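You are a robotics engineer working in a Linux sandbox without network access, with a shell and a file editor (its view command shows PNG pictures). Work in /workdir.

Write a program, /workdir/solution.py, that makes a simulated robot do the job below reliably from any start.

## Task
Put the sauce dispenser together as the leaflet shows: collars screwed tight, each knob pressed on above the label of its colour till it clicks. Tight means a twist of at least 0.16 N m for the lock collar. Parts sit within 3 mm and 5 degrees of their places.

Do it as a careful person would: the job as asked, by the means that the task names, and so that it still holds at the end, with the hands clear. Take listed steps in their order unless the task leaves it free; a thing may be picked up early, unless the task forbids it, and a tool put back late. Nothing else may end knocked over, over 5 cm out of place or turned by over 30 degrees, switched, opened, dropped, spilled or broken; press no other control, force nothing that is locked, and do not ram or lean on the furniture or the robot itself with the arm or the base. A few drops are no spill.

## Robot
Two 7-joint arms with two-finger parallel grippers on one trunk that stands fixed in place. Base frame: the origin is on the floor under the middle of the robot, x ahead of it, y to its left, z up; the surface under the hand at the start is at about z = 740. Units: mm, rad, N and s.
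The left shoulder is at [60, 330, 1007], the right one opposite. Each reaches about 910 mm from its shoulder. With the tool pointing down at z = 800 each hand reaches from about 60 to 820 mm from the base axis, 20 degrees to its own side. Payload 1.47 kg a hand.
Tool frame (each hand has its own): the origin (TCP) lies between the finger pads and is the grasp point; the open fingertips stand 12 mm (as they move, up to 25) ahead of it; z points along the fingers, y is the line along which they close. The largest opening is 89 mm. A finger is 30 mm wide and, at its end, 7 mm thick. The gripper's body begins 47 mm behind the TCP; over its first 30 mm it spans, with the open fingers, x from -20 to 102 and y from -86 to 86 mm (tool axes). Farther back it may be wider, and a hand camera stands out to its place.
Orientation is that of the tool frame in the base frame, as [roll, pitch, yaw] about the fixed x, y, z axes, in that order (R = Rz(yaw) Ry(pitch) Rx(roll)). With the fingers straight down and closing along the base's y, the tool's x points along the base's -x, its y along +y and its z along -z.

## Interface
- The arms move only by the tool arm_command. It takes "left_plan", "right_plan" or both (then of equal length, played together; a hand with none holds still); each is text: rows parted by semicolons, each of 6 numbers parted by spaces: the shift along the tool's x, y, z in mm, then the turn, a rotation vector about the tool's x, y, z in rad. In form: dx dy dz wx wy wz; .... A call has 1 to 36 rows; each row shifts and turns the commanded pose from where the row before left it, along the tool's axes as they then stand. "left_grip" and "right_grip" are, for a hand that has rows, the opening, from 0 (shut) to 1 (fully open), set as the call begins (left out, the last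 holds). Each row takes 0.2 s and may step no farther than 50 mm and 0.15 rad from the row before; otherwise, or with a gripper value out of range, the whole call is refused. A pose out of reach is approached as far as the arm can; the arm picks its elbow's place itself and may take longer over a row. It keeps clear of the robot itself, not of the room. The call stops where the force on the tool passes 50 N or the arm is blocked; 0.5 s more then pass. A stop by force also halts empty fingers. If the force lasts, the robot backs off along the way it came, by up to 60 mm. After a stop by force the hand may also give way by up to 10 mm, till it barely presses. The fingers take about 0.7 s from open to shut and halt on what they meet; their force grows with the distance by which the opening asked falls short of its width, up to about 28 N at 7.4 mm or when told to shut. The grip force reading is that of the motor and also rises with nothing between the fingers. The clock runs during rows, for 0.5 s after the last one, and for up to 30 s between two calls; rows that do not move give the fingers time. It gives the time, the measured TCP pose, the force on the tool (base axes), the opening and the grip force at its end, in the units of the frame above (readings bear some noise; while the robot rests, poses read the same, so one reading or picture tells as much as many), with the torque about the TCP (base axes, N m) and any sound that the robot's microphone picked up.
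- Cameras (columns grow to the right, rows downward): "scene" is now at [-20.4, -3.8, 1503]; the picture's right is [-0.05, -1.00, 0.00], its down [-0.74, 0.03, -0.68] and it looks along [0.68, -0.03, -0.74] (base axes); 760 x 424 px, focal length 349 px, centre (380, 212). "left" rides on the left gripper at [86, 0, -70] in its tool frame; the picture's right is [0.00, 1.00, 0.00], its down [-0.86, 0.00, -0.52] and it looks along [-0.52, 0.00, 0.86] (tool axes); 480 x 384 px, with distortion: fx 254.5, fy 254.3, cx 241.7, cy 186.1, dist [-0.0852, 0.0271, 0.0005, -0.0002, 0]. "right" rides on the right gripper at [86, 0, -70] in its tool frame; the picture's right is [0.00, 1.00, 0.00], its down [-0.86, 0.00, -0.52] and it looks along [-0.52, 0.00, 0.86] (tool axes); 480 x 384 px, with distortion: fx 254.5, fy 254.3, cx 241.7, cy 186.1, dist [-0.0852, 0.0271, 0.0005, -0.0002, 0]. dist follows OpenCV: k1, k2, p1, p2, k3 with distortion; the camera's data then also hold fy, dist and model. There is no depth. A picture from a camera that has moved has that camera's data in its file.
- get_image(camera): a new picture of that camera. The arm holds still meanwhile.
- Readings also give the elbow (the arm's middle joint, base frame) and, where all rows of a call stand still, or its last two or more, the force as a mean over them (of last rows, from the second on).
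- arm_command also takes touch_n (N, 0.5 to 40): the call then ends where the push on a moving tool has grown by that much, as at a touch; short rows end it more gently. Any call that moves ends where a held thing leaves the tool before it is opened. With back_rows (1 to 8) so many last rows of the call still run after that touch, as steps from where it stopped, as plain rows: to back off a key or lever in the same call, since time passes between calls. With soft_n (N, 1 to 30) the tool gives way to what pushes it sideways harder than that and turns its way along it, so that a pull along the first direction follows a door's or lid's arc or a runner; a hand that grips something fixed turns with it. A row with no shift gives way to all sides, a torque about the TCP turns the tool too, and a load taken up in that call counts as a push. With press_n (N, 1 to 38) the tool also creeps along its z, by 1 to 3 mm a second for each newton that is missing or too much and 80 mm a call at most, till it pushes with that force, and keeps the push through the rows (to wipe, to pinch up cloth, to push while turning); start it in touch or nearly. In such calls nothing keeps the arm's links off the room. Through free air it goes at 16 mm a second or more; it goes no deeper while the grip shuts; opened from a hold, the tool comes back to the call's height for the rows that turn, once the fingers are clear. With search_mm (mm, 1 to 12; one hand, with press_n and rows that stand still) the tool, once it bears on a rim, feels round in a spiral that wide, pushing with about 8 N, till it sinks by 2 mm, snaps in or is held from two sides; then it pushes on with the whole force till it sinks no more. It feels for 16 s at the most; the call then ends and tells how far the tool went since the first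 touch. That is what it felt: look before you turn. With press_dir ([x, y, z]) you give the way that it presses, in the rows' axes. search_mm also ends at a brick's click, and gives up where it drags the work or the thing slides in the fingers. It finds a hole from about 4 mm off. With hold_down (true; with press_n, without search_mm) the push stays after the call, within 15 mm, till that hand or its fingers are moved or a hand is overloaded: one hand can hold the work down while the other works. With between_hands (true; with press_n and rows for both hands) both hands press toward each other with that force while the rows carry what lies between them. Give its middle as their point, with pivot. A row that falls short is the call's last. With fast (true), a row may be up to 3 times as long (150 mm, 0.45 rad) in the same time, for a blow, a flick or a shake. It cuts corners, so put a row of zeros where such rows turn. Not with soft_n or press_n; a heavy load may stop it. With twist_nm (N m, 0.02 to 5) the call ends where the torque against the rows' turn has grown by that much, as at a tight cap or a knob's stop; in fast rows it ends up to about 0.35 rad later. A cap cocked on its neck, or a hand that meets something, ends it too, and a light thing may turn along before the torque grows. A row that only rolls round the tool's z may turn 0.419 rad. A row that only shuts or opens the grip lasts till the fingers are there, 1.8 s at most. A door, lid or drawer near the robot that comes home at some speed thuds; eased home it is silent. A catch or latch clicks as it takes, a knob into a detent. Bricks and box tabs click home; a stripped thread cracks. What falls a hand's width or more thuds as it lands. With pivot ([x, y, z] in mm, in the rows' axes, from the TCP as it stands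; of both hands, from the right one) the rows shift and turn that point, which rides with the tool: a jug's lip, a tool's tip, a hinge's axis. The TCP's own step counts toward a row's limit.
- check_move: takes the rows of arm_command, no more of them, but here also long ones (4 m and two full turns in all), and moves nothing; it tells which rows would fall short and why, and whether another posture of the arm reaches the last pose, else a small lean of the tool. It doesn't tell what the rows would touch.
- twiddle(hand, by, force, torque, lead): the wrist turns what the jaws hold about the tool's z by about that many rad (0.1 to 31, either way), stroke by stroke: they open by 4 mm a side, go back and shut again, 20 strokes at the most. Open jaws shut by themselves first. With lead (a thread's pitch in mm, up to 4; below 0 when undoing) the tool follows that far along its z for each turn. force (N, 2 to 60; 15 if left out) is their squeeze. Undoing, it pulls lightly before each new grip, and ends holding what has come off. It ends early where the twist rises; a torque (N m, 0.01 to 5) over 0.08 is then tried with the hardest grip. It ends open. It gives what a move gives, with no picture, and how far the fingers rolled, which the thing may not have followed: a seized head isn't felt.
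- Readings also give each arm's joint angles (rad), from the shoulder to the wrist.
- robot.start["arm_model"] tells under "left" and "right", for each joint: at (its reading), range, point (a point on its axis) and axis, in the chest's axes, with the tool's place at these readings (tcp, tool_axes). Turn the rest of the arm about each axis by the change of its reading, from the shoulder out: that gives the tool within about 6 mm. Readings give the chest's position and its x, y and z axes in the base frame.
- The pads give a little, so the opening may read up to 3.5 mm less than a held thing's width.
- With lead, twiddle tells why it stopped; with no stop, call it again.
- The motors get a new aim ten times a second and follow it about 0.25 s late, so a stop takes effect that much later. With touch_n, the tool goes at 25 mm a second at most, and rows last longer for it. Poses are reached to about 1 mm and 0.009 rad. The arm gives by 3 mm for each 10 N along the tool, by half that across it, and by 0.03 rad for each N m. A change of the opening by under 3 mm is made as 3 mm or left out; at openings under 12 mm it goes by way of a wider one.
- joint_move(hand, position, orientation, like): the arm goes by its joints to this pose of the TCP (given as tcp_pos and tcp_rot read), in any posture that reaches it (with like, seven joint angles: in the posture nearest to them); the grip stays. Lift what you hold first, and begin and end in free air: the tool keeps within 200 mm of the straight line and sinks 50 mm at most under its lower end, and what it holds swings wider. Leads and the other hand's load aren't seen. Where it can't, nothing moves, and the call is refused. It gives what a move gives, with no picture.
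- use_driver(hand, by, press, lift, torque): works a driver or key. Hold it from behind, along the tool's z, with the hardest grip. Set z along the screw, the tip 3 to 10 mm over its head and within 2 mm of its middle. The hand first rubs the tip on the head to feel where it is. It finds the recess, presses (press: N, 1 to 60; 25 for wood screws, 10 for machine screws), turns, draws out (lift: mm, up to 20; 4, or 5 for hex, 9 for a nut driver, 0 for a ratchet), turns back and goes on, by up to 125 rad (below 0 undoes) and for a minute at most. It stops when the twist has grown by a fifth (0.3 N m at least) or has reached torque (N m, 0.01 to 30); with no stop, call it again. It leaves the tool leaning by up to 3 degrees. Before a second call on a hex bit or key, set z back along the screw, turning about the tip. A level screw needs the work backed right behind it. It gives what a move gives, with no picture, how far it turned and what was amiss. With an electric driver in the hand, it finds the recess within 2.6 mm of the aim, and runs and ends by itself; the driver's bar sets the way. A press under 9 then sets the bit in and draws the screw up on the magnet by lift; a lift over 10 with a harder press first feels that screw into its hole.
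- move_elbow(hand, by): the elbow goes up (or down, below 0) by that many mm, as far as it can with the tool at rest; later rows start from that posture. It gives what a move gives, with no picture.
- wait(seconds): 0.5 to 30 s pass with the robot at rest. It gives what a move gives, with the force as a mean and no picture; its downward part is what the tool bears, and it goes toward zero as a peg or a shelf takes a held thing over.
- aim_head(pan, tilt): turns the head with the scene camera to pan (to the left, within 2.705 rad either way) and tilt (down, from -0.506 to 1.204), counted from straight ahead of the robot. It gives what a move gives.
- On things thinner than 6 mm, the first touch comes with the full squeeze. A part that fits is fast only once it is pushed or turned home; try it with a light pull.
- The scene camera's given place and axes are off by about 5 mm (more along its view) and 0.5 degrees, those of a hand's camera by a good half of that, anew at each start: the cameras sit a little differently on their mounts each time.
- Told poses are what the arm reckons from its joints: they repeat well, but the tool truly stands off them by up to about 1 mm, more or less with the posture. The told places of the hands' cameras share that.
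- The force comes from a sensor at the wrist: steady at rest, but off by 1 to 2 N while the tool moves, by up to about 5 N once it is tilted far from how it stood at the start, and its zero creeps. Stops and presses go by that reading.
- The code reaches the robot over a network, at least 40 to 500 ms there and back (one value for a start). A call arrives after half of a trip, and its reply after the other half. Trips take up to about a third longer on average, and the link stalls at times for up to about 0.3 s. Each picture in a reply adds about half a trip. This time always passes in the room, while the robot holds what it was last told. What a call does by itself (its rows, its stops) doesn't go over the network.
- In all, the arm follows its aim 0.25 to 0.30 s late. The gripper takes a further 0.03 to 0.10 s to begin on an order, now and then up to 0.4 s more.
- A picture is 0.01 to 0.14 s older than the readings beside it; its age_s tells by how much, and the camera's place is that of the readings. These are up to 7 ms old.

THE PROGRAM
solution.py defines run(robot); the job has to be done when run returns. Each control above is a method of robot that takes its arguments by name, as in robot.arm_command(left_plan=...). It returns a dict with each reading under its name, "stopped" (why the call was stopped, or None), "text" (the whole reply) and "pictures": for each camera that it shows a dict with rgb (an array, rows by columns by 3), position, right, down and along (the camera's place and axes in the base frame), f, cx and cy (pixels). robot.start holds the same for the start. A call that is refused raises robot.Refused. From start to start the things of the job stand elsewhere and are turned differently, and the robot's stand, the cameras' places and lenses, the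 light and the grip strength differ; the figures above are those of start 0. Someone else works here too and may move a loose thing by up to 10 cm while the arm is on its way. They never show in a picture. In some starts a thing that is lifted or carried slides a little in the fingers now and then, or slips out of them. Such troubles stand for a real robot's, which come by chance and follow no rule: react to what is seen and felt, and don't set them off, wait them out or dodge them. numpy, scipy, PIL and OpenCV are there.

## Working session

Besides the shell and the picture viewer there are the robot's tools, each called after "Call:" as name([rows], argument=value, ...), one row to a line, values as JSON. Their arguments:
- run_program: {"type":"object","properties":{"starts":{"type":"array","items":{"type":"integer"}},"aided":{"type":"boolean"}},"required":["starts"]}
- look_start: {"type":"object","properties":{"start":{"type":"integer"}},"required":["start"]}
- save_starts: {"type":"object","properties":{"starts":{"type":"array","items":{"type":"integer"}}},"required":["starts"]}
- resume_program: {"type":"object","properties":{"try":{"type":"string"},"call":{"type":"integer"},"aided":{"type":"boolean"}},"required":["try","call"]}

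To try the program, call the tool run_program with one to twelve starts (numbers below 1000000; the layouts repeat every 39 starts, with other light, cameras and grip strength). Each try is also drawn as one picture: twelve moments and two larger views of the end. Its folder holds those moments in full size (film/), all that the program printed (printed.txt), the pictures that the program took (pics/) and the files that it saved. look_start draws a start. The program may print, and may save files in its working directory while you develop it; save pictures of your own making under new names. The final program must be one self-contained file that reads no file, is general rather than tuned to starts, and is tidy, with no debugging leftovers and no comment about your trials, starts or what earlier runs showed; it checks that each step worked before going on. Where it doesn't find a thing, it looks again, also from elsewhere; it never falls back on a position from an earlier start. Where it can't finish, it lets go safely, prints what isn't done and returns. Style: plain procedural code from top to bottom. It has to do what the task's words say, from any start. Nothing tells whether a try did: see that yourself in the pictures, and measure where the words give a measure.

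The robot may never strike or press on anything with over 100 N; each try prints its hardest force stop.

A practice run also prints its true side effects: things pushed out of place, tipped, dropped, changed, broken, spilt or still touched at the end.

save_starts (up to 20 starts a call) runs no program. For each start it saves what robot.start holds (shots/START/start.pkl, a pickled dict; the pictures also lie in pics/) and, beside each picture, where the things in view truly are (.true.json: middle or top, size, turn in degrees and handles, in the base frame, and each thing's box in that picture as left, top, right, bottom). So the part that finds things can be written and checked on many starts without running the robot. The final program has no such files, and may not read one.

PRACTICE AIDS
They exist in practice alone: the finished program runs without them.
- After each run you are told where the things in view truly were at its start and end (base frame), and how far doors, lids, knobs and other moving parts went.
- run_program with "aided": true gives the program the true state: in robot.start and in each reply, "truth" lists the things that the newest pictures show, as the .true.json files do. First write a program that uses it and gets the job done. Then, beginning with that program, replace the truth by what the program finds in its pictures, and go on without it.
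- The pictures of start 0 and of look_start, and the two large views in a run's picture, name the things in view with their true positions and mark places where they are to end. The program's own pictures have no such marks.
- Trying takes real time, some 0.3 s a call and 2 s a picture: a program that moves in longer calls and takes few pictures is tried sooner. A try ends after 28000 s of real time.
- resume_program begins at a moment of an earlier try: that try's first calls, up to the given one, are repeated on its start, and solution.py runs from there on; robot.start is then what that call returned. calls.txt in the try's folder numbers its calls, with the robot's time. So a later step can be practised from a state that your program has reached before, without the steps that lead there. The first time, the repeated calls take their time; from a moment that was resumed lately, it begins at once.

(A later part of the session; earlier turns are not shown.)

```bash
cd /workdir; cat src/g_task.py
```

```text
# ---------------------------------------------------------------- looking round

# Where the left hand's camera goes to see the table: x, y, heading and lean. The right one mirrors it.
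SURVEY = ((540, 390, 0, 0.45), (740, 390, 0, 0.45), (640, 400, 1.4, 0.15),
          (760, 130, 0, 0.4), (620, 85, -1.4, 0.1), (570, 130, 0, 0.45))
EASY_JOINTS = [0.3, -0.6, -0.4, 2.3, -0.3, 0.8, 0.0]


def survey_pose(hand, x, y, heading, lean):
    return camera_pose((x, y * SIDE[hand], 1070), heading * SIDE[hand], lean)


def first_survey():
    """Both hands look over the table; the same pictures calibrate their cameras."""
    for hand in SIDE:
        pose = survey_pose(hand, *SURVEY[0])
        command("joint_move", hand=hand, position=pose[:3, 3].tolist(), like=EASY_JOINTS,
                orientation=Rotation.from_matrix(pose[:3, :3]).as_euler("xyz").tolist())
    shots = {hand: [] for hand in SIDE}
    for stop in SURVEY:
        ends = {hand: (hand, tool_of(hand), survey_pose(hand, *stop)) for hand in SIDE}
        count = max(row_count(*ends[hand], 46) for hand in SIDE)
        command("arm_command", left_grip=1.0, right_grip=1.0,
                **{hand + "_plan": plan_text(rows_between(*ends[hand], count)) for hand in SIDE})
        for hand in SIDE:
            shots[hand].append((JOB["robot"].get_image(camera=hand)["pictures"][hand], tool_of(hand)))
    views = {}
    for hand in SIDE:
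        width = reading(hand, "width")
        JOB["mount"][hand], quality = calibrate([picture for picture, _ in shots[hand]], width)
        if quality < 0.6:
            raise Trouble("the %s camera could not be calibrated" % hand)
        views[hand] = [make_view(picture, tool, width, JOB["mount"][hand]) for picture, tool in shots[hand]]
    return views


def survey(hand):
    views = []
    for stop in SURVEY[::-1]:
        travel(hand, survey_pose(hand, *stop), opening=89)
        views.append(look(hand))
    return views


def look_down_from(hand, point, heights, leans=(0.4, 0.54, 0.2, 0.0), opening=89):
    """A view with the camera straight over a point, from the first pose that is clear and in reach."""
    things, points = near_to(obstacles(), point, 260), load_points(hand, opening)
    for z in heights:
        for lean in leans:
            for turn in (0, 0.6, -0.6, 1.2, -1.2):
                pose = camera_pose((point[0], point[1], z), bearing(hand, point) + turn, lean)
                if spare_reach(hand, pose) > 0 and clearance(place(pose, points), things) > 15:
                    travel(hand, pose, opening=opening)
                    return look(hand)
    return None


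def find_labels(views):
    """Read which well is whose, with a look at each long side if the views at hand do not show it."""
    body = JOB["things"]["", "body"]
    pose, wells, plain = read_labels(views, body)
    for side in sorted((-1, 1), key=lambda side: place(body, (0, side, 0))[0]):
        for out in (200, 170, 140):
            if plain < 0.25:
                point = place(body, (0, side * out, 0))
                view = look_down_from("left" if point[1] > 0 else "right", point, [1040], leans=[0.54])
                views = views + [view] * (view is not None)
                pose, wells, plain = read_labels(views, body)
    if plain < 0.12:
        raise Trouble("the labels could not be read")
    JOB["things"]["", "body"] = pose
    JOB["well"] = {hand: wells[JOB["colour"][hand]] for hand in SIDE}


def well_pose(hand, body=None):
    return (JOB["things"]["", "body"] if body is None else body) @ frame((JOB["well"][hand], 0, 0))


def measure_body(hand):
    """Look at the empty dispenser from over a hand's well and take its pose as that hand sees it."""
    for _ in range(2):
        view = look_down_from(hand, well_pose(hand)[:3, 3], [1030, 1060])
        if view is None:
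            break
        pose, quality = fit(MODELS["body"], JOB["things"]["", "body"], [view], [4, 4, 0.7, 0, 0, 0.03], span=12)
        if quality < 0.45:
            pose, quality = find_flat("body", [view], (400, 860, -300, 300), TABLE, 88)
            if quality < 0.3:
                break
            pose = pose @ frame((0, 0, 0), np.pi * (pose[:3, 0] @ JOB["things"]["", "body"][:3, 0] < 0))
        moved = np.linalg.norm((pose - JOB["things"]["", "body"])[:2, 3])
        JOB["things"]["", "body"] = pose
        if moved < 30:
            return view
    raise Trouble("the dispenser is not to be seen")


# ---------------------------------------------------------------- the body

def out_of_reach(body):
    """By how much the wells and spouts lie too far from the arms that serve them."""
    return max(np.linalg.norm((place(well_pose(hand, body), spot) - shoulder(hand))[:2]) - limit
               for hand in SIDE for spot, limit in (((0, 0, 0), 662), ((0, -58, 0), 690)))


def plan_slide():
    """The shortest clear slide of the dispenser that brings both wells within reach."""
    body = JOB["things"]["", "body"]
    edge = place(body, rectangle(-121, 121, -71, 71, 5, 0, 0, 6)[:, :3])
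    things = near_to(obstacles(skip=[("", "body")]), body[:3, 3], 400)
    parts = [(hull_of(key[1]), pose) for key, pose in JOB["things"].items() if key[1] in STEPS]
    needed = min(clearance(edge, things) - 1.5, 8)
    shifts = [np.array([x, y, 0]) for x in range(0, -241, -6) for y in range(-120, 121, 6)]
    shifts = sorted((s for s in shifts if out_of_reach(frame(s) @ body) < -3), key=np.linalg.norm)
    best, best_cost = None, np.inf
    for shift in shifts:
        if np.linalg.norm(shift) > best_cost:
            break
        cost = np.linalg.norm(shift) + 2 * max(30 - clearance(edge + shift, parts), 0)
        if cost < best_cost and clearance(np.vstack([edge + shift * f for f in np.linspace(0, 1, 16)]), things) > needed:
            best, best_cost = shift, cost
    return best


def slide_body():
    """Take the dispenser by the wall between its wells and draw it nearer."""
    shift = plan_slide()
    if shift is None:
        raise Trouble("there is no room to bring the dispenser within reach")
    hand = min(SIDE, key=lambda h: np.linalg.norm(JOB["things"]["", "body"][:3, 3] - shoulder(h)))
    view = look_down_from(hand, JOB["things"]["", "body"][:3, 3], [1030, 1060])
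    body, quality = fit(MODELS["body"], JOB["things"]["", "body"], [view], [2, 2, 0.7, 0, 0, 0.02], span=8)
    if quality < 0.45:
        return
    holds = [body @ tool_pose((0, y, 84), heading, lean) for lean in (0, 0.2, 0.4) for y in (0, -25, 25, -45, 45)
             for heading in (np.pi / 2, -np.pi / 2)]
    for hold in holds:
        if spare_reach(hand, raised(hold, 45)) > 0 and abs(twist_of(hand, hold)) < 2.2:
            travel(hand, raised(hold, 45), opening=34)
            if feel_to(hand, hold, 6) or not 3 < grip(hand, 0) < 16:
                grip(hand, 34)
            else:
                count = int(np.linalg.norm(shift) / 8) + 1
                play(hand, [np.r_[shift @ tool_of(hand)[:3, :3] / count, 0, 0, 0]] * count)
                JOB["things"]["", "body"] = frame((tool_of(hand) - hold)[:3, 3] * (1, 1, 0)) @ body
                grip(hand, 34)
            move(hand, raised(tool_of(hand), 45))
            return


def bring_body_within_reach():
    for _ in range(4):
        if out_of_reach(JOB["things"]["", "body"]) < 6:
            return
        slide_body()
        measure_body(min(SIDE, key=lambda h: np.linalg.norm(well_pose(h)[:3, 3] - shoulder(h))))
    raise Trouble("the dispenser could not be brought within reach")


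# ---------------------------------------------------------------- picking up

def grasp_options(hand, kind):
    """Ways to grip a standing part, cheapest first, as cost, tool pose and opening."""
    part, pose = PARTS[kind], JOB["things"][hand, kind]
    spot, headings = (0, 0), bearing(hand, pose[:3, 3]) + np.arange(-15, 16) * 0.18
    if kind == "lid":
        spot, headings = (0, -58.5), yaw_of(pose) + np.array([0.5, -0.5]) * np.pi
    offsets = {"lid": [0], "ball": (0, 5, -5, 9, -9), "collar": (0, 6, -6), "knob": (0, 6, -6)}.get(kind, (0, 5, -5))
    options = []
    for lean in (0, 0.2, -0.2, 0.38, -0.38, 0.55):
        for heading in headings:
            turned = tool_pose((0, 0, 0), heading, lean)
            twist = abs(wrap(heading - bearing(hand, pose[:3, 3])))
            for rank, tips in enumerate(part["tips"]):
                for offset in offsets:
                    tool = (frame(place(pose, spot + (tips + 8,))) @ turned
                            @ frame((-offset, 0, 8 - fingertip(part["width"]))))
                    cost = 40 * abs(lean) + 3 * rank + abs(offset) + 1.5 * twist + 10 * max(twist - 2.2, 0)
                    if twist < MOST_TWIST and spare_reach(hand, raised(tool, 70)) > 0:
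                        options += [(cost, tool, part["width"] + 17), (cost + 5, tool, part["width"] + 9)]
    return sorted(options, key=lambda option: option[0])


def tightness(gap):
    """The cost of passing something at a distance."""
    return 0.5 * max(10 - gap, 0) ** 2 + 25 * max(2 - gap, 0) if gap > 0 else np.inf


def plan_grasp(hand, kind):
    """The tool pose and opening that grip a part with the most room."""
    pose, width = JOB["things"][hand, kind], PARTS[kind]["width"]
    things = near_to(obstacles(skip=[(hand, kind)]), pose[:3, 3], 200)
    things = [(solids, at) for solids, at in things if kind != "ball" or np.linalg.norm((at - pose)[:2, 3]) > 4]
    own = [(MODELS[kind]["solids"] or HULLS[kind], pose)]
    shut, opened = np.vstack(hand_points(width)), {}
    ranked = []
    for cost, tool, opening in grasp_options(hand, kind):
        if len(ranked) >= 6 and cost > ranked[5][0]:
            break
        if opening not in opened:
            opened[opening] = np.vstack([shut, *hand_points(opening)])
        points = place(tool, opened[opening])
        if points[:, 2].min() < pose[2, 3] + 1 or distance_to(own[0][0], place(np.linalg.inv(pose), points)).min() < -1.5:
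            continue
        if kind == "lid":
            cost += 100 * (abs(twist_of(hand, well_pose(hand) @ np.linalg.inv(pose) @ tool)) > MOST_TWIST)
        cost += tightness(clearance(points, things))
        if cost < np.inf:
            ranked = sorted(ranked + [(cost, tool, opening)], key=lambda option: option[0])
    for _, tool, opening in ranked[:6]:
        if in_reach(hand, route(hand, raised(tool, 70), opening) + [tool]):
            return tool, opening
    raise Trouble("there is no room to grip the %s" % kind)


def measure_loose(hand, kind, view):
    """A close look at a standing part where it is thought to be: its pose, or None if it is not there."""
    pose = JOB["things"][hand, kind]
    if kind == "ball":
        area = (pose[0, 3] - 40, pose[0, 3] + 40, pose[1, 3] - 40, pose[1, 3] + 40)
        found = [(at, merit) for at, merit in patch_peaks([view], [mottling(view)], area, pose[2, 3], 8, 8, 4)
                 if np.linalg.norm((at - pose)[:2, 3]) < 8]
        return found[0][0] if found and found[0][1] > 0.7 else None
    turn = {"lid": 0.02, "barrel": 0.08}.get(kind, 0)
    pose, quality = fit(MODELS[kind], pose, [view], [2, 2, 0.4, 0, 0, turn], span=10)
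    return pose if quality > 0.33 else None


def pick_up(hand, kind):
    part = PARTS[kind]
    tool, opening = plan_grasp(hand, kind)
    before = JOB["things"][hand, kind]
    above = max(part["height"] - part["tips"][0] + 20, 40)
    travel(hand, raised(tool, above), opening=opening)
    pose = measure_loose(hand, kind, look(hand))
    if pose is None:
        JOB["ruled out"].setdefault((hand, kind), []).append(JOB["things"].pop((hand, kind))[:2, 3])
        raise Trouble("the %s is not where it was" % kind)
    JOB["things"][hand, kind] = pose
    tool = pose @ np.linalg.inv(before) @ tool if kind == "lid" else frame((pose - before)[:3, 3]) @ tool
    move(hand, raised(tool, above - 12), pace=20)
    feel_to(hand, tool, 5)
    if tool_of(hand)[2, 3] > tool[2, 3] + 3:
        move(hand, raised(tool_of(hand), above))
        del JOB["things"][hand, kind]
        raise Trouble("the fingers met something on the way to the %s" % kind)
    tool = tool_of(hand)
    if abs(grip(hand, 0) - part["width"]) > 3.5:
        grip(hand, opening)
        move(hand, raised(tool, above))
        del JOB["things"][hand, kind]
        raise Trouble("the jaws did not close on the %s" % kind)
    held = np.linalg.inv(tool) @ pose
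    if kind == "lid":
        side = np.sign(held[0, 1])
        held = np.linalg.inv(tool) @ frame(pose[:3, 3], pose_numbers(hand, tool)[3] - side * np.pi / 2)
    held[1, 3] = 0
    JOB["held"][hand] = (kind, held)
    del JOB["things"][hand, kind]
    move(hand, raised(tool, 35), pace=15)


# ---------------------------------------------------------------- putting in

def still_held(hand):
    kind = JOB["held"][hand][0]
    if abs(reading(hand, "width") - PARTS[kind]["width"]) > 4:
        del JOB["held"][hand]
        raise Trouble("the %s slipped out of the fingers" % kind)


def measure_held(hand, view):
    """Update how the part lies in the fingers. They leave it free to slide and to swing in their own plane."""
    kind, held = JOB["held"][hand]
    if kind != "ball":
        pivot = view["tool"] @ frame((0, 0, 15))
        spread = [2, 0.2, 1.5, 0.004, 0.05, {"lid": 0.01, "barrel": 0.05}.get(kind, 0)]
        pose, quality = fit(MODELS[kind], view["tool"] @ held, [view], spread, span=16, pivot=pivot)
        if quality > 0.25:
            JOB["held"][hand] = (kind, np.linalg.inv(view["tool"]) @ pose)


def target_of(hand, kind):
    """What a part goes into: its key among the things, the model to match, and how it may be off."""
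    if kind == "lid":
        return ("", "body"), MODELS["body"], [1, 1, 0.5, 0, 0, 0.006]
    if kind == "barrel":
        return (hand, "lid"), MODELS["lid"], [1, 1, 0.5, 0.004, 0.004, 0.01]
    if kind in ("collar", "knob"):
        return (hand, "plunger"), MODELS["stem"], [0.4, 0.4, 0.7, 0.015, 0.015, 0]
    return (hand, "barrel"), MODELS["barrel"], [1, 1, 0.5, 0.003, 0.003, 0.03]


def measure_target(hand, kind, views):
    """Measure what a part goes into, with the hand's load and the parts round it hiding some of it."""
    key, shape, spread = target_of(hand, kind)
    others = [(MODELS[k]["solids"], pose) for (h, k), pose in JOB["things"].items()
              if (h, k) in JOB["done"] and (h, k) != key and k in ("lid", "collar")]
    if hand in JOB["held"]:
        views[-1]["load"] = (hull_of(kind), views[-1]["tool"] @ JOB["held"][hand][1])
    pose, quality = fit(shape, JOB["things"][key], views, spread, span=6, others=others)
    if quality < 0.25:
        raise Trouble("the place for the %s is not to be seen" % kind)
    JOB["things"][key] = pose


def entry_pose(hand, kind):
    """Where a part's foot is as it begins to go in."""
    target = JOB["things"][target_of(hand, kind)[0]]
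    if kind == "lid":
        target = well_pose(hand)
    top = {"lid": 88, "barrel": 9, "collar": 95, "knob": 95}.get(kind, 110)
    return frame(place(target, (0, 0, top)), yaw_of(target))


def plan_insertion(hand, kind):
    """How to turn a part about the upright so that the hand has the most room while putting it in."""
    part, held, entry = PARTS[kind], JOB["held"][hand][1], entry_pose(hand, kind)
    things = near_to(obstacles(skip=[(hand, "plunger"), (hand, "barrel"), (hand, "collar")]), entry[:3, 3], 200)
    points = np.vstack(hand_points(part["width"] + 12))
    count = {"lid": 1, "barrel": 4}.get(kind, 24)
    ranked = []
    for turn in np.arange(count) * 2 * np.pi / count:
        tool = entry @ frame((0, 0, 0), turn) @ np.linalg.inv(held)
        lowest = raised(tool, max(part["seat"] - part["entry"], -1e3 if kind not in ("ball", "spring") else -18))
        twist = abs(twist_of(hand, tool))
        cost = min(tightness(clearance(place(lowest, points), things)), 100) * (kind != "lid") + 3 * twist
        ranked.append((cost + 500 * (twist > MOST_TWIST) + 20 * max(-spare_reach(hand, raised(tool, 40)), 0), turn))
    return frame((0, 0, 0), min(ranked)[1])


def foot_height(hand):
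    return (tool_of(hand) @ JOB["held"][hand][1])[2, 3]


def insert(hand, kind, overhead):
    """Carry a part to its well, line it up by eye and lower it till it is in. The fingers keep holding it."""
    part, turn = PARTS[kind], plan_insertion(hand, kind)

    def tool_at(height, nudge=(0, 0)):
        return frame((*nudge, height)) @ entry_pose(hand, kind) @ turn @ np.linalg.inv(JOB["held"][hand][1])

    travel(hand, tool_at(35 if kind in ("collar", "knob") else 22), pace=36)
    still_held(hand)
    view = look(hand)
    measure_held(hand, view)
    measure_target(hand, kind, [overhead, view])
    depth = {"ball": -1.5, "spring": part["tips"][0] - 4}.get(kind, part["entry"] - part["seat"] + 4)
    if kind == "collar":
        depth -= 6
    circle = [np.array([np.cos(a), np.sin(a)]) for a in np.arange(6) * np.pi / 3]
    for nudge in [(0, 0), (0, 0)] + circle + [2 * c for c in circle]:
        align(hand, tool_at(5 + 11 * (kind == "barrel"), nudge), JOB["held"][hand][1][:3, 3])
        top = entry_pose(hand, kind)[2, 3]
        touched = feel_to(hand, raised(tool_of(hand), top - depth - foot_height(hand)), 4)
        still_held(hand)
        if top - foot_height(hand) > depth - (9 if kind in ("barrel", "plunger", "collar") else 6.5) or not touched:
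            return
        move(hand, raised(tool_of(hand), top + 6 - foot_height(hand)), pace=10)
        measure_held(hand, look(hand))
    raise Trouble("the %s does not go in" % kind)


def let_go(hand, rise):
    kind, held = JOB["held"].pop(hand)
    pose = tool_of(hand) @ held
    JOB["things"][hand, kind] = frame((pose[0, 3], pose[1, 3], TABLE + PARTS[kind]["seat"]), yaw_of(pose))
    grip(hand, PARTS[kind]["width"] + 10)
    move(hand, raised(tool_of(hand), rise), pace=25)


def screw_collar(hand):
    """Turn the collar down the barrel's thread, stroke by stroke, till it is tight."""
    axis = place(JOB["things"][hand, "barrel"], (0, 0, 110))
    opening, pitch, turned = 52, 3.0, 0.0
    for _ in range(8):
        z = axis[2] - 6 - min(turned, 12.5) * pitch / (2 * np.pi) + 2.5 + fingertip(PARTS["collar"]["width"])
        start = tool_pose((axis[0], axis[1], z), bearing(hand, axis) + 2.3)
        align(hand, start, (0, 0, 0))
        if abs(grip(hand, 0) - PARTS["collar"]["width"]) > 4:
            raise Trouble("the jaws did not close on the collar")
        steps = []
        while sum(steps) < 4.5:
            steps.append(0.3 if turned + sum(steps) < 9.5 else 0.125)
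        before = pose_numbers(hand, tool_of(hand))[3]
        stopped = play(hand, [(0, 0, step * pitch / (2 * np.pi), 0, 0, step) for step in steps], twist_nm=0.1)
        turned += before - pose_numbers(hand, tool_of(hand))[3]
        tight = False
        if stopped:
            for _ in range(10):
                play(hand, [(0, 0, 0, 0, 0, 0.05), np.zeros(6)])
                tight = reading(hand, "torque")[2] > 0.24
                if tight:
                    break
        grip(hand, opening)
        if tight:
            # The barrel has turned along until its flange met the rails: set it midway between them again.
            grip(hand, 0)
            play(hand, [(0, 0, 0, 0, 0, -0.02)] * 4)
            grip(hand, opening)
            return
    raise Trouble("the collar does not come tight")


def press_knob(hand):
    """Press on the knob's top with the shut fingertips till it clicks."""
    top = place(JOB["things"][hand, "plunger"], (0, 0, 95)) + (0, 0, 15)
    heading = pose_numbers(hand, tool_of(hand))[3]
    grip(hand, 0)
    move(hand, tool_pose(top + (0, 0, fingertip(0) + 6), heading), pace=15)
    feel_to(hand, raised(tool_of(hand), -12), 3, step=2.5)
    play(hand, [np.zeros(6)] * 10, press_n=28)
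    clicked = "snap" in str(JOB["reading"].get("heard"))
    move(hand, raised(tool_of(hand), 30), pace=15)
    if not clicked:
        raise Trouble("the knob did not click")


def look_into_well(hand):
    view = look_down_from(hand, entry_pose(hand, "lid")[:3, 3], range(1000, 1100, 15))
    if view is None:
        raise Trouble("the %s well is out of reach" % hand)
    return view


def install(hand, kind):
    if (hand, kind) not in JOB["things"]:
        pose = find_part(hand, kind, survey(hand), AREA)
        if pose is None:
            raise Trouble("the %s is not to be found" % kind)
        JOB["things"][hand, kind] = pose
    if kind == "lid":
        JOB["overhead"][hand] = measure_body(hand)
    pick_up(hand, kind)
    insert(hand, kind, JOB["overhead"][hand])
    let_go(hand, {"collar": 0, "knob": 35, "lid": 50, "plunger": 50}.get(kind, 35))
    if kind == "collar":
        screw_collar(hand)
        move(hand, raised(tool_of(hand), 80))
    if kind == "knob":
        press_knob(hand)
    JOB["done"].append((hand, kind))
    JOB["overhead"][hand] = look_into_well(hand)
    if kind != "knob":
        measure_target(hand, STEPS[STEPS.index(kind) + 1], [JOB["overhead"][hand]])


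def assemble():
    views = first_survey()
    missing = find_everything(views)
    if missing:
        raise Trouble("%s is not to be found" % missing[0])
    find_labels(views["left"] + views["right"])
    bring_body_within_reach()
    hands = list(SIDE)
    for kind in STEPS:
        for hand in hands:
            for attempt in range(3):
                try:
                    install(hand, kind)
                    break
                except Trouble as trouble:
                    print("%s %s: %s" % (hand, kind, trouble))
                    if attempt == 2 or hand in JOB["held"] or JOB["things"].get((hand, kind), np.eye(4))[2, 3] > 750:
                        raise
        hands.reverse()


def run(robot):
    JOB.clear()
    JOB.update({"robot": robot, "reading": robot.start, "mount": {}, "things": {}, "ruled out": {}, "held": {},
                "done": [], "overhead": {}})
    try:
        assemble()
    except (Trouble, robot.Refused) as trouble:
        print("Not finished:", trouble)
        return
    for hand in SIDE:
        park(hand)
```

```bash
cd /workdir; cat tools/devtail.py tools/dev.py tools/build.sh tools/mont.py; ls runs
```

```text
# ======== development logging (not part of the final program)
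import pickle as _pk, traceback as _tb, time as _tm
_LOG=[];_LINES=[];_TRUTH=[None]
_KIND={'sauce dispenser':'body','spout lid':'lid','pump barrel':'barrel','valve ball':'ball','pump spring':'spring','pump plunger':'plunger','lock collar':'collar','red pump knob':'knob','yellow pump knob':'knob'}
def _say(*a):
    _LINES.append('%6.1f #%d '%(JOB['reading']['t'],_N[0])+' '.join(str(x) for x in a))
_N=[0]
def _r(v,n=1): return np.round(np.asarray(v,float),n).tolist()
class _Robot:
    def __init__(s,r): s.r=r;s.start=r.start;s.Refused=r.Refused
    def __getattr__(s,name):
        def f(**kw):
            out=getattr(s.r,name)(**kw);_N[0]+=1
            e={'n':_N[0],'call':name,'args':kw,'reply':{k:v for k,v in out.items() if k not in('pictures','text')}}
            if name=='get_image':
                h=kw['camera'];e['pic']={k:v for k,v in out['pictures'][h].items() if k!='rgb'};e['tool']=tool_of(h);e['width']=reading(h,'width');e['hand']=h;e['stage']=list(_STAGE)
                e['held']=JOB['held'].get(h);e['things']=dict(JOB['things']);_TRUTH[0]=out.get('truth')
            if name=='check_move' and 'every row' not in out['text']: _say('CHECK',out['text'][:200])
            if out.get('stopped') and 'as much as was asked' not in out['stopped']: _say('STOP',out['stopped'][:160])
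            if out.get('heard'): _say('HEARD',out['heard'])
            _LOG.append(e);return out
        return f
_STAGE=[]
def _err(kind,pose):
    best=None
    for t in _TRUTH[0] or []:
        if _KIND.get(t['name'])==kind:
            y=np.radians(t.get('yaw',0));c=np.array(t['centre'],float)
            mine=place(pose,{'lid':(0,-14,32.5),'body':(0,0,44)}.get(kind,(0,0,PARTS.get(kind,{}).get('height',0)/2)))
            d=mine-c
            if best is None or np.linalg.norm(d)<best[0]: best=(np.linalg.norm(d),'err %s yaw %.1f tilt mine %.1f true %s'%(_r(d),np.degrees(wrap(yaw_of(pose)-y,np.pi/2 if kind=='barrel' else 2*np.pi)) if kind in('lid','body','barrel') else 0,np.degrees(np.arccos(np.clip(pose[2,2],-1,1))),t.get('tilt')))
    return best[1] if best else 'no truth'
def _wrap(name,after=None):
    f=globals()[name]
    def g(*a,**k):
        _STAGE.append((name,)+tuple(x for x in a if isinstance(x,str)))
        try: out=f(*a,**k)
        except Trouble as t:
            if not hasattr(t,'said'): t.said=1;_say('TROUBLE in',_STAGE[-1],t)
            raise
        finally: _STAGE.pop()
        if after: after(out,*a)
        return out
    globals()[name]=g
_fit0=fit
def fit(shape,start,views,spread,**k):
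    pose,q=_fit0(shape,start,views,spread,**k)
    if _STAGE and _STAGE[-1][0].startswith(('measure','verify')):
        name=[n for n,m in MODELS.items() if m is shape];name=name[0] if name else '?'
        _say('  fit',_STAGE[-1][0],name,'q %.2f'%q,'moved',_r((pose-start)[:3,3]),_err({'stem':'plunger'}.get(name,name),pose))
    return pose,q
def _h(h): return 'F %s T %s w %s'%(_r(reading(h,'wrist_force')),_r(reading(h,'torque'),2),reading(h,'width'))
_wrap('plan_grasp',lambda o,h,k:_say('GRASP',h,k,_r(pose_numbers(h,o[0]),2),'twist %.2f open %.0f'%(twist_of(h,o[0]),o[1])))
_wrap('feel_to',lambda o,h,g,f:_say('  feel',h,'touched' if o else 'free','left %.1f'%(tool_of(h)[2,3]-g[2,3]),'foot %.1f'%foot_height(h) if h in JOB['held'] else 'z %.1f'%tool_of(h)[2,3],_h(h),'j7 %.2f tw %.2f'%(reading(h,'joint angles')[6],twist_of(h,tool_of(h)))))
_wrap('plan_slide',lambda o:_say('SLIDE',o))
_wrap('measure_loose',lambda o,h,k,v:k=='ball' and _say('  ball',o is not None and _err('ball',o)))
_wrap('install',lambda o,h,k:_say('DONE',h,k))
for _n in ('measure_held','measure_target','measure_body','pick_up','insert','screw_collar','press_knob','look_into_well','survey','find_labels','slide_body','let_go')+tuple(n for n in list(globals()) if n.startswith('verify')): _wrap(_n)
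_run0=run
def run(robot):
    t0=_tm.time()
    try: _run0(_Robot(robot))
    except Exception: print(_tb.format_exc()[-900:])
    finally:
        open('log.txt','w').write('\n'.join(_LINES));_pk.dump({'log':_LOG,'mount':JOB['mount']},open('log.pkl','wb'))
        print('done %d of 14, %d calls, sim %.0f s, real %.0f s'%(len(JOB['done']),_N[0],JOB['reading']['t'],_tm.time()-t0))
"""loads the src modules into one namespace, as the final file would"""
import glob,pickle,numpy as np
def build(skip=()):
    return ''.join(open(f).read() for f in sorted(glob.glob('/workdir/src/*.py')) if not any(s in f for s in skip))
exec(compile(build(),'solution','exec'))
np.set_printoptions(precision=2,suppress=True,linewidth=170)
SURVEYS=[0,6,23,19,1,4,10,15,18,21,24,25,29,33,37,38]
def survey_data(s):
    return pickle.load(open(glob.glob(f'/workdir/runs/01[23]_start{s}/survey.pkl')[0],'rb'))
def truth_of(D):
    th={}
    for d in D:
        for t in d['truth'] or []: th[(t['name'],tuple(t['centre']))]=t
    return list(th.values())
KIND={'sauce dispenser':'body','spout lid':'lid','pump barrel':'barrel','valve ball':'ball','pump spring':'spring','pump plunger':'plunger','lock collar':'collar','red pump knob':'knob','yellow pump knob':'knob','first pump tray':'tray','second pump tray':'tray'}
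def true_pose(t):
    k=KIND.get(t['name']);yaw=np.radians(t.get('yaw',0));c=np.array(t['centre'],float);c[2]=t.get('foot_top_z',[0])[0]
    if k=='lid': c[:2]+=14*np.array([-np.sin(yaw),np.cos(yaw)])
    return k,frame(c,yaw)
import cv2
def nominal():
    a=np.radians(31.14);N=np.eye(4);N[:3,:3]=np.array([[0,1,0],[-np.cos(a),0,-np.sin(a)],[-np.sin(a),0,np.cos(a)]]).T;N[:3,3]=[86,0,-70];return N
def told(p):
    T=np.eye(4);T[:3,:3]=Rotation.from_matrix(np.array([p['right'],p['down'],p['along']]).T).as_matrix();T[:3,3]=p['position'];return T
def overlay(view,items,scale=3,box=None,gamma=0.8,mask=False,pad=12):
    """items: (shape,pose[,others])"""
    px=[]
    for it in items:
        P,_=outline(it[0],it[1],view,*it[2:]);px.append(project(view,P) if len(P) else np.zeros((0,2)))
    im=(255*(view['rgb']/255)**gamma).astype(np.uint8)[:,:,::-1].copy()
    if mask: im[view['clear']==0,1]//=2
    if box is None: box=(0,0,480,384)
    elif isinstance(box,int):
        c=project(view,place(items[0][1],[0,0,items[0][0]['edges'][:,2].mean()]));x0=int(np.clip(c[0]-box//2,0,480-box));y0=int(np.clip(c[1]-box//2,0,384-box));box=(x0,y0,x0+box,y0+box)
    im=cv2.resize(im[box[1]:box[3],box[0]:box[2]],None,fx=scale,fy=scale,interpolation=cv2.INTER_CUBIC)
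    for k,p in enumerate(px):
        for u in p:
            q=(u-box[:2]+0.5)*scale-0.5
            cv2.circle(im,(int(q[0]*16),int(q[1]*16)),12,[(0,0,255),(0,200,0),(255,0,255),(255,128,0)][k%4],-1,cv2.LINE_AA,4)
    return im
def sheet(ims,cols,out='/tmp/m.png',labels=None):
    h=max(i.shape[0] for i in ims);w=max(i.shape[1] for i in ims);rows=(len(ims)+cols-1)//cols
    M=np.zeros((rows*h,cols*w,3),np.uint8)
    for k,i in enumerate(ims):
        i=i.copy()
        if labels: cv2.putText(i,str(labels[k]),(3,12),cv2.FONT_HERSHEY_SIMPLEX,0.42,(0,0,0),3);cv2.putText(i,str(labels[k]),(3,12),cv2.FONT_HERSHEY_SIMPLEX,0.42,(0,255,255),1)
        M[(k//cols)*h:(k//cols)*h+i.shape[0],(k%cols)*w:(k%cols)*w+i.shape[1]]=i
    cv2.imwrite(out,M)
import json
def layout(s):
    th={}
    for c in ('scene','left','right'):
        for t in json.load(open(f'/workdir/shots/{s}/pics/000_{c}.true.json'))['things']: th[(t['name'],tuple(t['centre']))]=t
    return [x for x in map(true_pose,th.values()) if x[0]]
#!/bin/sh
cd /workdir; cat src/*.py > solution.py
[ "$1" = final ] || cat tools/devtail.py $2 >> solution.py
python3 -m py_compile solution.py && wc -l solution.py
import sys,cv2,numpy as np
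# usage: mont.py out cols scale files...
out=sys.argv[1];cols=int(sys.argv[2]);sc=float(sys.argv[3]);fs=sys.argv[4:]
ims=[]
for f in fs:
    crop=None
    if '@' in f:
        f,c=f.split('@');crop=[int(v) for v in c.split(',')]
    im=cv2.imread(f)
    if crop: im=im[crop[1]:crop[3],crop[0]:crop[2]]
    im=cv2.resize(im,None,fx=sc,fy=sc,interpolation=cv2.INTER_CUBIC if sc>1 else cv2.INTER_AREA)
    lab='/'.join(f.split('/')[-3:]).replace('pics/','').replace('.png','')[-34:]
    cv2.putText(im,lab,(3,12),cv2.FONT_HERSHEY_SIMPLEX,0.4,(0,0,0),3);cv2.putText(im,lab,(3,12),cv2.FONT_HERSHEY_SIMPLEX,0.4,(0,255,255),1)
    ims.append(im)
h=max(i.shape[0] for i in ims);w=max(i.shape[1] for i in ims)
rows=(len(ims)+cols-1)//cols
M=np.zeros((rows*h,cols*w,3),np.uint8)
for k,i in enumerate(ims): M[(k//cols)*h:(k//cols)*h+i.shape[0],(k%cols)*w:(k%cols)*w+i.shape[1]]=i
cv2.imwrite(out,M)
002_start1
004_start0
005_start2
006_start2
007_start2
008_start2
009_start2
010_start2
011_start37
012_start0
012_start19
012_start23
012_start6
013_start1
013_start10
013_start15
013_start18
013_start21
013_start24
013_start25
013_start29
013_start33
013_start37
013_start38
013_start4
```

```bash
cd /workdir; tools/build.sh
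```

```text
1371 solution.py
```

Call:
run_program(starts=[2,1,4], aided=true)

```text
start 2: the program ran to its end; ended at 133 s after 122 calls; force stops 0; side effects: pump lid0 is still touched; picture: runs/014_start2/film.png
truly, at the start (base frame, mm): sauce dispenser middle [554.0, -80.0, 784.0], turned -94.0 degrees; spout lid middle [661.0, 218.0, 777.0], turned -90.0 degrees; pump barrel middle [710.0, 105.0, 799.0], turned -90.0 degrees; valve ball middle [412.0, 222.0, 748.0], turned -103.0 degrees; pump spring middle [510.0, 113.0, 764.0], turned -116.0 degrees; pump plunger middle [600.0, 125.0, 791.0], turned -88.0 degrees; spout lid middle [661.0, -378.0, 777.0], turned -90.0 degrees; pump barrel middle [710.0, -265.0, 799.0], turned -90.0 degrees; valve ball middle [508.0, -420.0, 752.0], turned -47.0 degrees; pump spring middle [546.0, -253.0, 764.0], turned 100.0 degrees; pump plunger middle [635.0, -265.0, 791.0], turned -90.0 degrees; lock collar middle [519.0, 182.0, 752.0], turned 173.0 degrees; red pump knob middle [516.0, 326.0, 751.0], turned -127.0 degrees; lock collar middle [508.0, -309.0, 752.0], turned 42.0 degrees; yellow pump knob middle [436.0, -361.0, 751.0], turned 76.0 degrees; second pump tray middle [620.0, -335.0, 753.0], turned -90.0 degrees
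truly, at the end (base frame, mm): sauce dispenser middle [554.0, -80.0, 784.0], turned -94.0 degrees; spout lid middle [545.0, -22.0, 862.0], turned -94.0 degrees; pump barrel middle [710.0, 105.0, 799.0], turned -90.0 degrees; valve ball middle [412.0, 222.0, 748.0], turned -103.0 degrees; pump spring middle [510.0, 113.0, 764.0], turned -116.0 degrees; pump plunger middle [600.0, 125.0, 791.0], turned -88.0 degrees; spout lid middle [661.0, -378.0, 777.0], turned -90.0 degrees; pump barrel middle [710.0, -265.0, 799.0], turned -90.0 degrees; valve ball middle [508.0, -420.0, 752.0], turned -47.0 degrees; pump spring middle [546.0, -253.0, 764.0], turned 100.0 degrees; pump plunger middle [635.0, -265.0, 791.0], turned -90.0 degrees; lock collar middle [519.0, 182.0, 752.0], turned 173.0 degrees; red pump knob middle [516.0, 326.0, 751.0], turned -127.0 degrees; lock collar middle [508.0, -309.0, 752.0], turned 42.0 degrees; yellow pump knob middle [436.0, -361.0, 751.0], turned 76.0 degrees; first pump tray middle [620.0, 175.0, 753.0], turned -90.0 degrees
left lid: the lid does not go in
Not finished: the lid does not go in
done 0 of 14, 122 calls, sim 132 s, real 263 s

start 1: the program ran to its end; ended at 132 s after 119 calls; force stops 0; side effects: pump lid0 is still touched; picture: runs/014_start1/film.png
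truly, at the start (base frame, mm): sauce dispenser middle [532.0, -30.0, 784.0], turned -142.0 degrees; spout lid middle [667.0, 270.0, 777.0], turned -91.0 degrees; pump barrel middle [714.0, 156.0, 799.0], turned -91.0 degrees; valve ball middle [559.0, 282.0, 752.0], turned -112.0 degrees; pump spring middle [591.0, 153.0, 764.0], turned 138.0 degrees; pump plunger middle [639.0, 158.0, 791.0], turned -91.0 degrees; spout lid middle [661.0, -328.0, 777.0], turned -90.0 degrees; pump barrel middle [710.0, -215.0, 799.0], turned -90.0 degrees; valve ball middle [443.0, -264.0, 748.0], turned -43.0 degrees; pump spring middle [581.0, -194.0, 764.0], turned -68.0 degrees; pump plunger middle [635.0, -215.0, 791.0], turned -90.0 degrees; lock collar middle [452.0, 396.0, 748.0], turned -123.0 degrees; red pump knob middle [398.0, 266.0, 751.0], turned 177.0 degrees; lock collar middle [439.0, -370.0, 748.0], turned 92.0 degrees; yellow pump knob middle [541.0, -278.0, 755.0], turned 176.0 degrees; second pump tray middle [620.0, -285.0, 753.0], turned -90.0 degrees
truly, at the end (base frame, mm): sauce dispenser middle [532.0, -30.0, 784.0], turned -142.0 degrees; spout lid middle [571.0, 16.0, 864.0], turned -143.0 degrees; pump barrel middle [714.0, 156.0, 799.0], turned -91.0 degrees; valve ball middle [559.0, 282.0, 752.0], turned -112.0 degrees; pump spring middle [591.0, 153.0, 764.0], turned 138.0 degrees; pump plunger middle [639.0, 158.0, 791.0], turned -91.0 degrees; spout lid middle [661.0, -328.0, 777.0], turned -90.0 degrees; pump barrel middle [710.0, -215.0, 799.0], turned -90.0 degrees; valve ball middle [443.0, -264.0, 748.0], turned -43.0 degrees; pump spring middle [581.0, -194.0, 764.0], turned -68.0 degrees; pump plunger middle [635.0, -215.0, 791.0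], turned -90.0 degrees; lock collar middle [452.0, 396.0, 748.0], turned -123.0 degrees; red pump knob middle [398.0, 266.0, 751.0], turned 177.0 degrees; lock collar middle [439.0, -370.0, 748.0], turned 92.0 degrees; yellow pump knob middle [541.0, -278.0, 755.0], turned 176.0 degrees; first pump tray middle [625.0, 228.0, 753.0], turned -91.0 degrees
left lid: the lid does not go in
Not finished: the lid does not go in
done 0 of 14, 119 calls, sim 132 s, real 265 s

start 4: the program ran to its end; ended at 157 s after 120 calls; force stops 0; side effects: pump lid0 is still touched; picture: runs/014_start4/film.png
truly, at the start (base frame, mm): sauce dispenser middle [612.0, 16.0, 784.0], turned -93.0 degrees; spout lid middle [717.0, 318.0, 777.0], turned -92.0 degrees; pump barrel middle [762.0, 203.0, 799.0], turned -92.0 degrees; valve ball middle [590.0, 301.0, 752.0], turned 120.0 degrees; pump spring middle [570.0, 206.0, 764.0], turned 78.0 degrees; pump plunger middle [654.0, 203.0, 791.0], turned -28.0 degrees; spout lid middle [711.0, -278.0, 777.0], turned -90.0 degrees; pump barrel middle [760.0, -165.0, 799.0], turned -90.0 degrees; valve ball middle [514.0, -279.0, 748.0], turned 92.0 degrees; pump spring middle [567.0, -184.0, 764.0], turned -150.0 degrees; pump plunger middle [660.0, -149.0, 791.0], turned -146.0 degrees; lock collar middle [512.0, 253.0, 748.0], turned 47.0 degrees; red pump knob middle [455.0, 357.0, 751.0], turned -107.0 degrees; lock collar middle [496.0, -214.0, 748.0], turned -110.0 degrees; yellow pump knob middle [572.0, -253.0, 755.0], turned -167.0 degrees; first pump tray middle [675.0, 276.0, 753.0], turned -92.0 degrees
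truly, at the end (base frame, mm): sauce dispenser middle [612.0, 16.0, 784.0], turned -93.0 degrees; spout lid middle [602.0, 75.0, 862.0], turned -93.0 degrees; pump barrel middle [762.0, 203.0, 799.0], turned -92.0 degrees; valve ball middle [590.0, 301.0, 752.0], turned 120.0 degrees; pump spring middle [570.0, 206.0, 764.0], turned 78.0 degrees; pump plunger middle [654.0, 203.0, 791.0], turned -28.0 degrees; spout lid middle [711.0, -278.0, 777.0], turned -90.0 degrees; pump barrel middle [760.0, -165.0, 799.0], turned -90.0 degrees; valve ball middle [514.0, -279.0, 748.0], turned 92.0 degrees; pump spring middle [567.0, -184.0, 764.0], turned -150.0 degrees; pump plunger middle [660.0, -149.0, 791.0], turned -146.0 degrees; lock collar middle [512.0, 253.0, 748.0], turned 47.0 degrees; red pump knob middle [455.0, 357.0, 751.0], turned -107.0 degrees; lock collar middle [496.0, -214.0, 748.0], turned -110.0 degrees; yellow pump knob middle [572.0, -253.0, 755.0], turned -167.0 degrees; first pump tray middle [675.0, 276.0, 753.0], turned -92.0 degrees
left lid: the lid does not go in
Not finished: the lid does not go in
done 0 of 14, 120 calls, sim 156 s, real 301 s
```

```bash
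cd /workdir; head -c 2600 runs/014_start2/log.txt; echo; echo; head -c 1800 runs/014_start1/log.txt; echo; echo;  head -c 1800 runs/014_start4/log.txt; ls runs/014_start2/pics | head -40
```

```text
  50.0 #26   fit measure_body body q 0.91 moved [0.6, 1.2, -0.3] err [0.6, -1.2, -0.3] yaw 0.1 tilt mine 0.0 true 0
  50.0 #27 GRASP left lid [617.11, 217.0, 794.88, -0.0, -0.0, 0.0] twist 0.20 open 29
  53.2 #29   fit measure_loose lid q 0.78 moved [0.1, 0.4, 2.0] err [0.7, -0.6, 1.5] yaw 0.0 tilt mine 0.0 true 0
  56.7 #31   feel left free left -0.6 z 796.2 F [0.0, 0.2, -0.4] T [-0.03, 0.0, 0.01] w 28.8 j7 -0.02 tw 0.19
  63.1 #35   fit measure_held lid q 0.71 moved [-1.3, 0.0, -1.8] err [1.2, -1.1, 3.5] yaw 0.1 tilt mine 2.6 true 2
  63.1 #35   fit measure_target body q 0.89 moved [-0.0, -0.0, -0.0] err [0.6, -1.2, -0.4] yaw 0.1 tilt mine 0.0 true 0
  68.3 #40   feel left touched left 7.4 foot 824.2 F [-0.8, 0.3, -1.8] T [-0.05, -0.06, 0.0] w 11.9 j7 0.51 tw 0.61
  69.3 #42   fit measure_held lid q 0.72 moved [-0.3, 0.0, -0.3] err [0.3, -0.5, 2.5] yaw 0.1 tilt mine 0.4 true 0
  74.1 #47   feel left touched left 7.3 foot 824.0 F [-0.7, 0.4, -1.9] T [-0.07, -0.05, 0.0] w 11.9 j7 0.51 tw 0.61
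  75.1 #49   fit measure_held lid q 0.71 moved [-0.1, 0.0, -0.2] err [1.0, -0.6, 2.5] yaw 0.1 tilt mine 0.1 true 0
  80.0 #54   feel left touched left 7.4 foot 824.1 F [-0.6, 0.3, -2.4] T [-0.04, 0.0, 0.0] w 11.9 j7 0.51 tw 0.60
  81.0 #56   fit measure_held lid q 0.70 moved [-0.2, 0.0, -0.3] err [0.3, -0.2, 3.1] yaw 0.1 tilt mine 0.2 true 0
  85.9 #61   feel left touched left 7.1 foot 824.0 F [-0.2, 0.3, -1.3] T [-0.02, -0.02, 0.0] w 11.9 j7 0.51 tw 0.60
  86.8 #63   fit measure_held lid q 0.72 moved [0.1, -0.1, 0.3] err [0.7, -0.5, 2.6] yaw -0.0 tilt mine 0.4 true 0
  91.6 #68   feel left touched left 8.1 foot 824.8 F [-0.3, 0.2, -1.7] T [-0.04, 0.03, 0.01] w 11.9 j7 0.53 tw 0.60
  92.6 #70   fit measure_held lid q 0.72 moved [-0.2, 0.1, -0.7] err [0.7, -1.0, 2.1] yaw 0.1 tilt mine 0.6 true 0
  95.7 #73   feel left touched left 7.8 foot 824.4 F [-0.3, 0.2, -1.9] T [-0.03, 0.03, 0.0] w 11.9 j7 0.54 tw 0.61
  96.7 #75   fit measure_held lid q 0.71 moved [-0.2, -0.0, -0.1] err [0.8, -0.3, 3.1] yaw -0.6 tilt mine 0.1 true 0
  99.5 #78   feel left touched left 13.4 foot 830.3 F [-0.2, 0.0, -1.4] T [-0.06, 0.04, 0.01] w 11.9 j7 0.52 tw 0.60
 100.3 #80   fit measure_held lid q 0.73 moved [0.0, 0.0, -0.1] err [0.1, -1.1, 2.1] yaw -0.1 tilt mine 0.5 true 0
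 103.9 #84   feel left touched left 14.7 foot 831.3 F [-0.4, 0.1, -1.3] T [-0.03, 0.09, -0.01] w 11.9 j7 0.55 tw 0.61
 104.7 #86   fit measure_held lid q 0.72 moved [-0.2, 0.1, -0.2] err [0.9, -0.2, 2.8] yaw -0.4 tilt mine 0.2 true 0
 107.1 #88   feel left touched left 7.8 foot 824.9 F [-0.1, 0.3, -1.8] T [-0.04, 0.04, 0

  43.2 #23   fit measure_body body q 0.86 moved [0.4, -0.3, -0.0] err [0.8, -0.8, -0.0] yaw -0.3 tilt mine 0.0 true 0
  43.2 #24 GRASP left lid [624.09, 272.12, 794.88, -0.02, -0.0, 0.0] twist 0.08 open 29
  46.4 #26   fit measure_loose lid q 0.77 moved [-0.2, -0.4, 2.3] err [1.3, 0.9, 1.8] yaw -0.2 tilt mine 0.0 true 0
  50.1 #28   feel left free left 0.2 z 797.4 F [-0.2, -0.1, -0.1] T [0.02, -0.02, 0.01] w 28.8 j7 -0.05 tw 0.09
  56.5 #32   fit measure_held lid q 0.76 moved [-0.0, -0.2, 1.6] err [1.7, -0.9, 4.7] yaw 0.1 tilt mine 0.7 true 0
  56.5 #32   fit measure_target body q 0.87 moved [0.0, -0.0, -0.0] err [0.8, -0.8, -0.0] yaw -0.3 tilt mine 0.0 true 0
  61.8 #37   feel left touched left 7.6 foot 824.9 F [-0.1, 0.0, -1.6] T [0.03, 0.05, -0.01] w 12.0 j7 -0.41 tw -0.39
  62.8 #39   fit measure_held lid q 0.75 moved [0.0, -0.0, 0.2] err [1.5, -0.3, 3.4] yaw -0.3 tilt mine 0.2 true 1
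  68.3 #44   feel left touched left 8.0 foot 825.2 F [0.1, 0.0, -1.7] T [0.03, -0.01, 0.0] w 12.0 j7 -0.41 tw -0.39
  69.3 #46   fit measure_held lid q 0.76 moved [0.0, 0.0, 0.0] err [1.0, -0.1, 3.9] yaw -0.2 tilt mine 0.2 true 0
  72.8 #49   feel left touched left 7.9 foot 824.9 F [-0.1, 0.0, -2.1] T [0.08, 0.05, 0.0] w 12.0 j7 -0.41 tw -0.39
  73.8 #51   fit measure_held lid q 0.76 moved [0.1, -0.2, 0.4] err [1.1, -0.5, 3.3] yaw -0.4 tilt mine 0.5 true 0
  77.2 #54   feel left touched left 7.5 foot 825.0 F [-0.2, 0.0, -2.0] T [0.05, 0.03, 0.0] w 12.0 j7 -0.41 tw -0.39
  78.3 #56   fit measure_held lid q 0.75 moved [0.1, -0.1, 0.4] err [1.2, 0.1, 3.9] yaw -0.4 tilt mine 0.2 true 1
  83.0 #61   feel left touched left 14.3 foot 831.2 F [-0.4, -0.3, -2.2] T [0.11, 0.02, 0.0] w 12.0 j7 -0.39 tw -0.38
  83.9 #63   fit measure_held lid q 0.76 moved [-0.0, 0.1, -0.3] err [1.5, -0.2, 3.8] yaw

  51.6 #25   fit measure_body body q 0.92 moved [0.5, -2.0, -1.2] err [-0.4, -0.5, -1.2] yaw 0.1 tilt mine 0.0 true 0
  51.6 #26 GRASP left lid [672.62, 319.55, 794.88, -0.03, -0.0, 0.0] twist -0.01 open 29
  55.1 #28   fit measure_loose lid q 0.75 moved [0.7, 0.1, 1.9] err [0.8, 0.3, 1.4] yaw 0.0 tilt mine 0.0 true 0
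  59.3 #30   feel left free left -1.0 z 795.8 F [0.3, -0.2, 0.4] T [0.02, 0.04, 0.01] w 28.8 j7 -0.27 tw -0.01
  66.6 #34   fit measure_held lid q 0.72 moved [-0.4, -0.1, -0.0] err [1.4, 0.2, 2.7] yaw -0.1 tilt mine 0.2 true 0
  66.6 #34   fit measure_target body q 0.90 moved [-0.0, 0.0, 0.0] err [-0.4, -0.5, -1.1] yaw 0.1 tilt mine 0.0 true 0
  70.9 #37   feel left touched left 7.7 foot 823.6 F [0.2, 0.0, -1.3] T [0.0, 0.1, 0.01] w 12.1 j7 0.26 tw 0.43
  72.2 #39   fit measure_held lid q 0.73 moved [-0.2, 0.1, -0.3] err [1.2, 1.0, 2.1] yaw -0.5 tilt mine 0.3 true 0
  78.3 #44   feel left touched left 7.7 foot 823.8 F [0.7, -0.2, -0.7] T [-0.06, -0.01, 0.01] w 12.1 j7 0.26 tw 0.42
  79.5 #46   fit measure_held lid q 0.73 moved [-0.2, -0.0, -0.1] err [0.7, 0.3, 2.8] yaw -0.1 tilt mine 0.2 true 0
  85.8 #51   feel left touched left 8.0 foot 823.9 F [0.1, 0.0, -0.4] T [-0.03, 0.05, 0.01] w 12.1 j7 0.26 tw 0.42
  87.0 #53   fit measure_held lid q 0.74 moved [-0.0, 0.0, 0.1] err [0.2, -0.4, 2.1] yaw -0.1 tilt mine 0.4 true 0
  90.1 #55   feel left touched left 8.2 foot 824.1 F [0.1, -0.1, -1.0] T [0.01, 0.08, 0.01] w 12.1 j7 0.27 tw 0.42
  91.3 #57   fit measure_held lid q 0.74 moved [-0.4, 0.2, -0.8] err [0.9, -0.1, 1.9] yaw 0.3 tilt mine 0.5 true 0
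  97.4 #62   feel left touched left 7.4 foot 823.4 F [0.1, -0.1, -1.0] T [0.01, 0.06, 0.01] w 12.1 j7 0.27 tw 0.42
  98.6 #64   fit measure_held lid q 0.73 moved [-0.2, 0.0, -0.4] err [0.7, -0.4, 2.6] yaw 0.3 tilt 000_left.json
000_left.png
000_right.json
000_right.png
000_scene.json
000_scene.png
005_left.json
005_left.png
006_right.json
006_right.png
008_left.json
008_left.png
009_right.json
009_right.png
012_left.json
012_left.png
013_right.json
013_right.png
015_left.json
015_left.png
016_right.json
016_right.png
019_left.json
019_left.png
020_right.json
020_right.png
022_left.json
022_left.png
023_right.json
023_right.png
027_right.json
027_right.png
031_left.json
031_left.png
035_left.json
035_left.png
042_left.json
042_left.png
050_left.json
050_left.png
```

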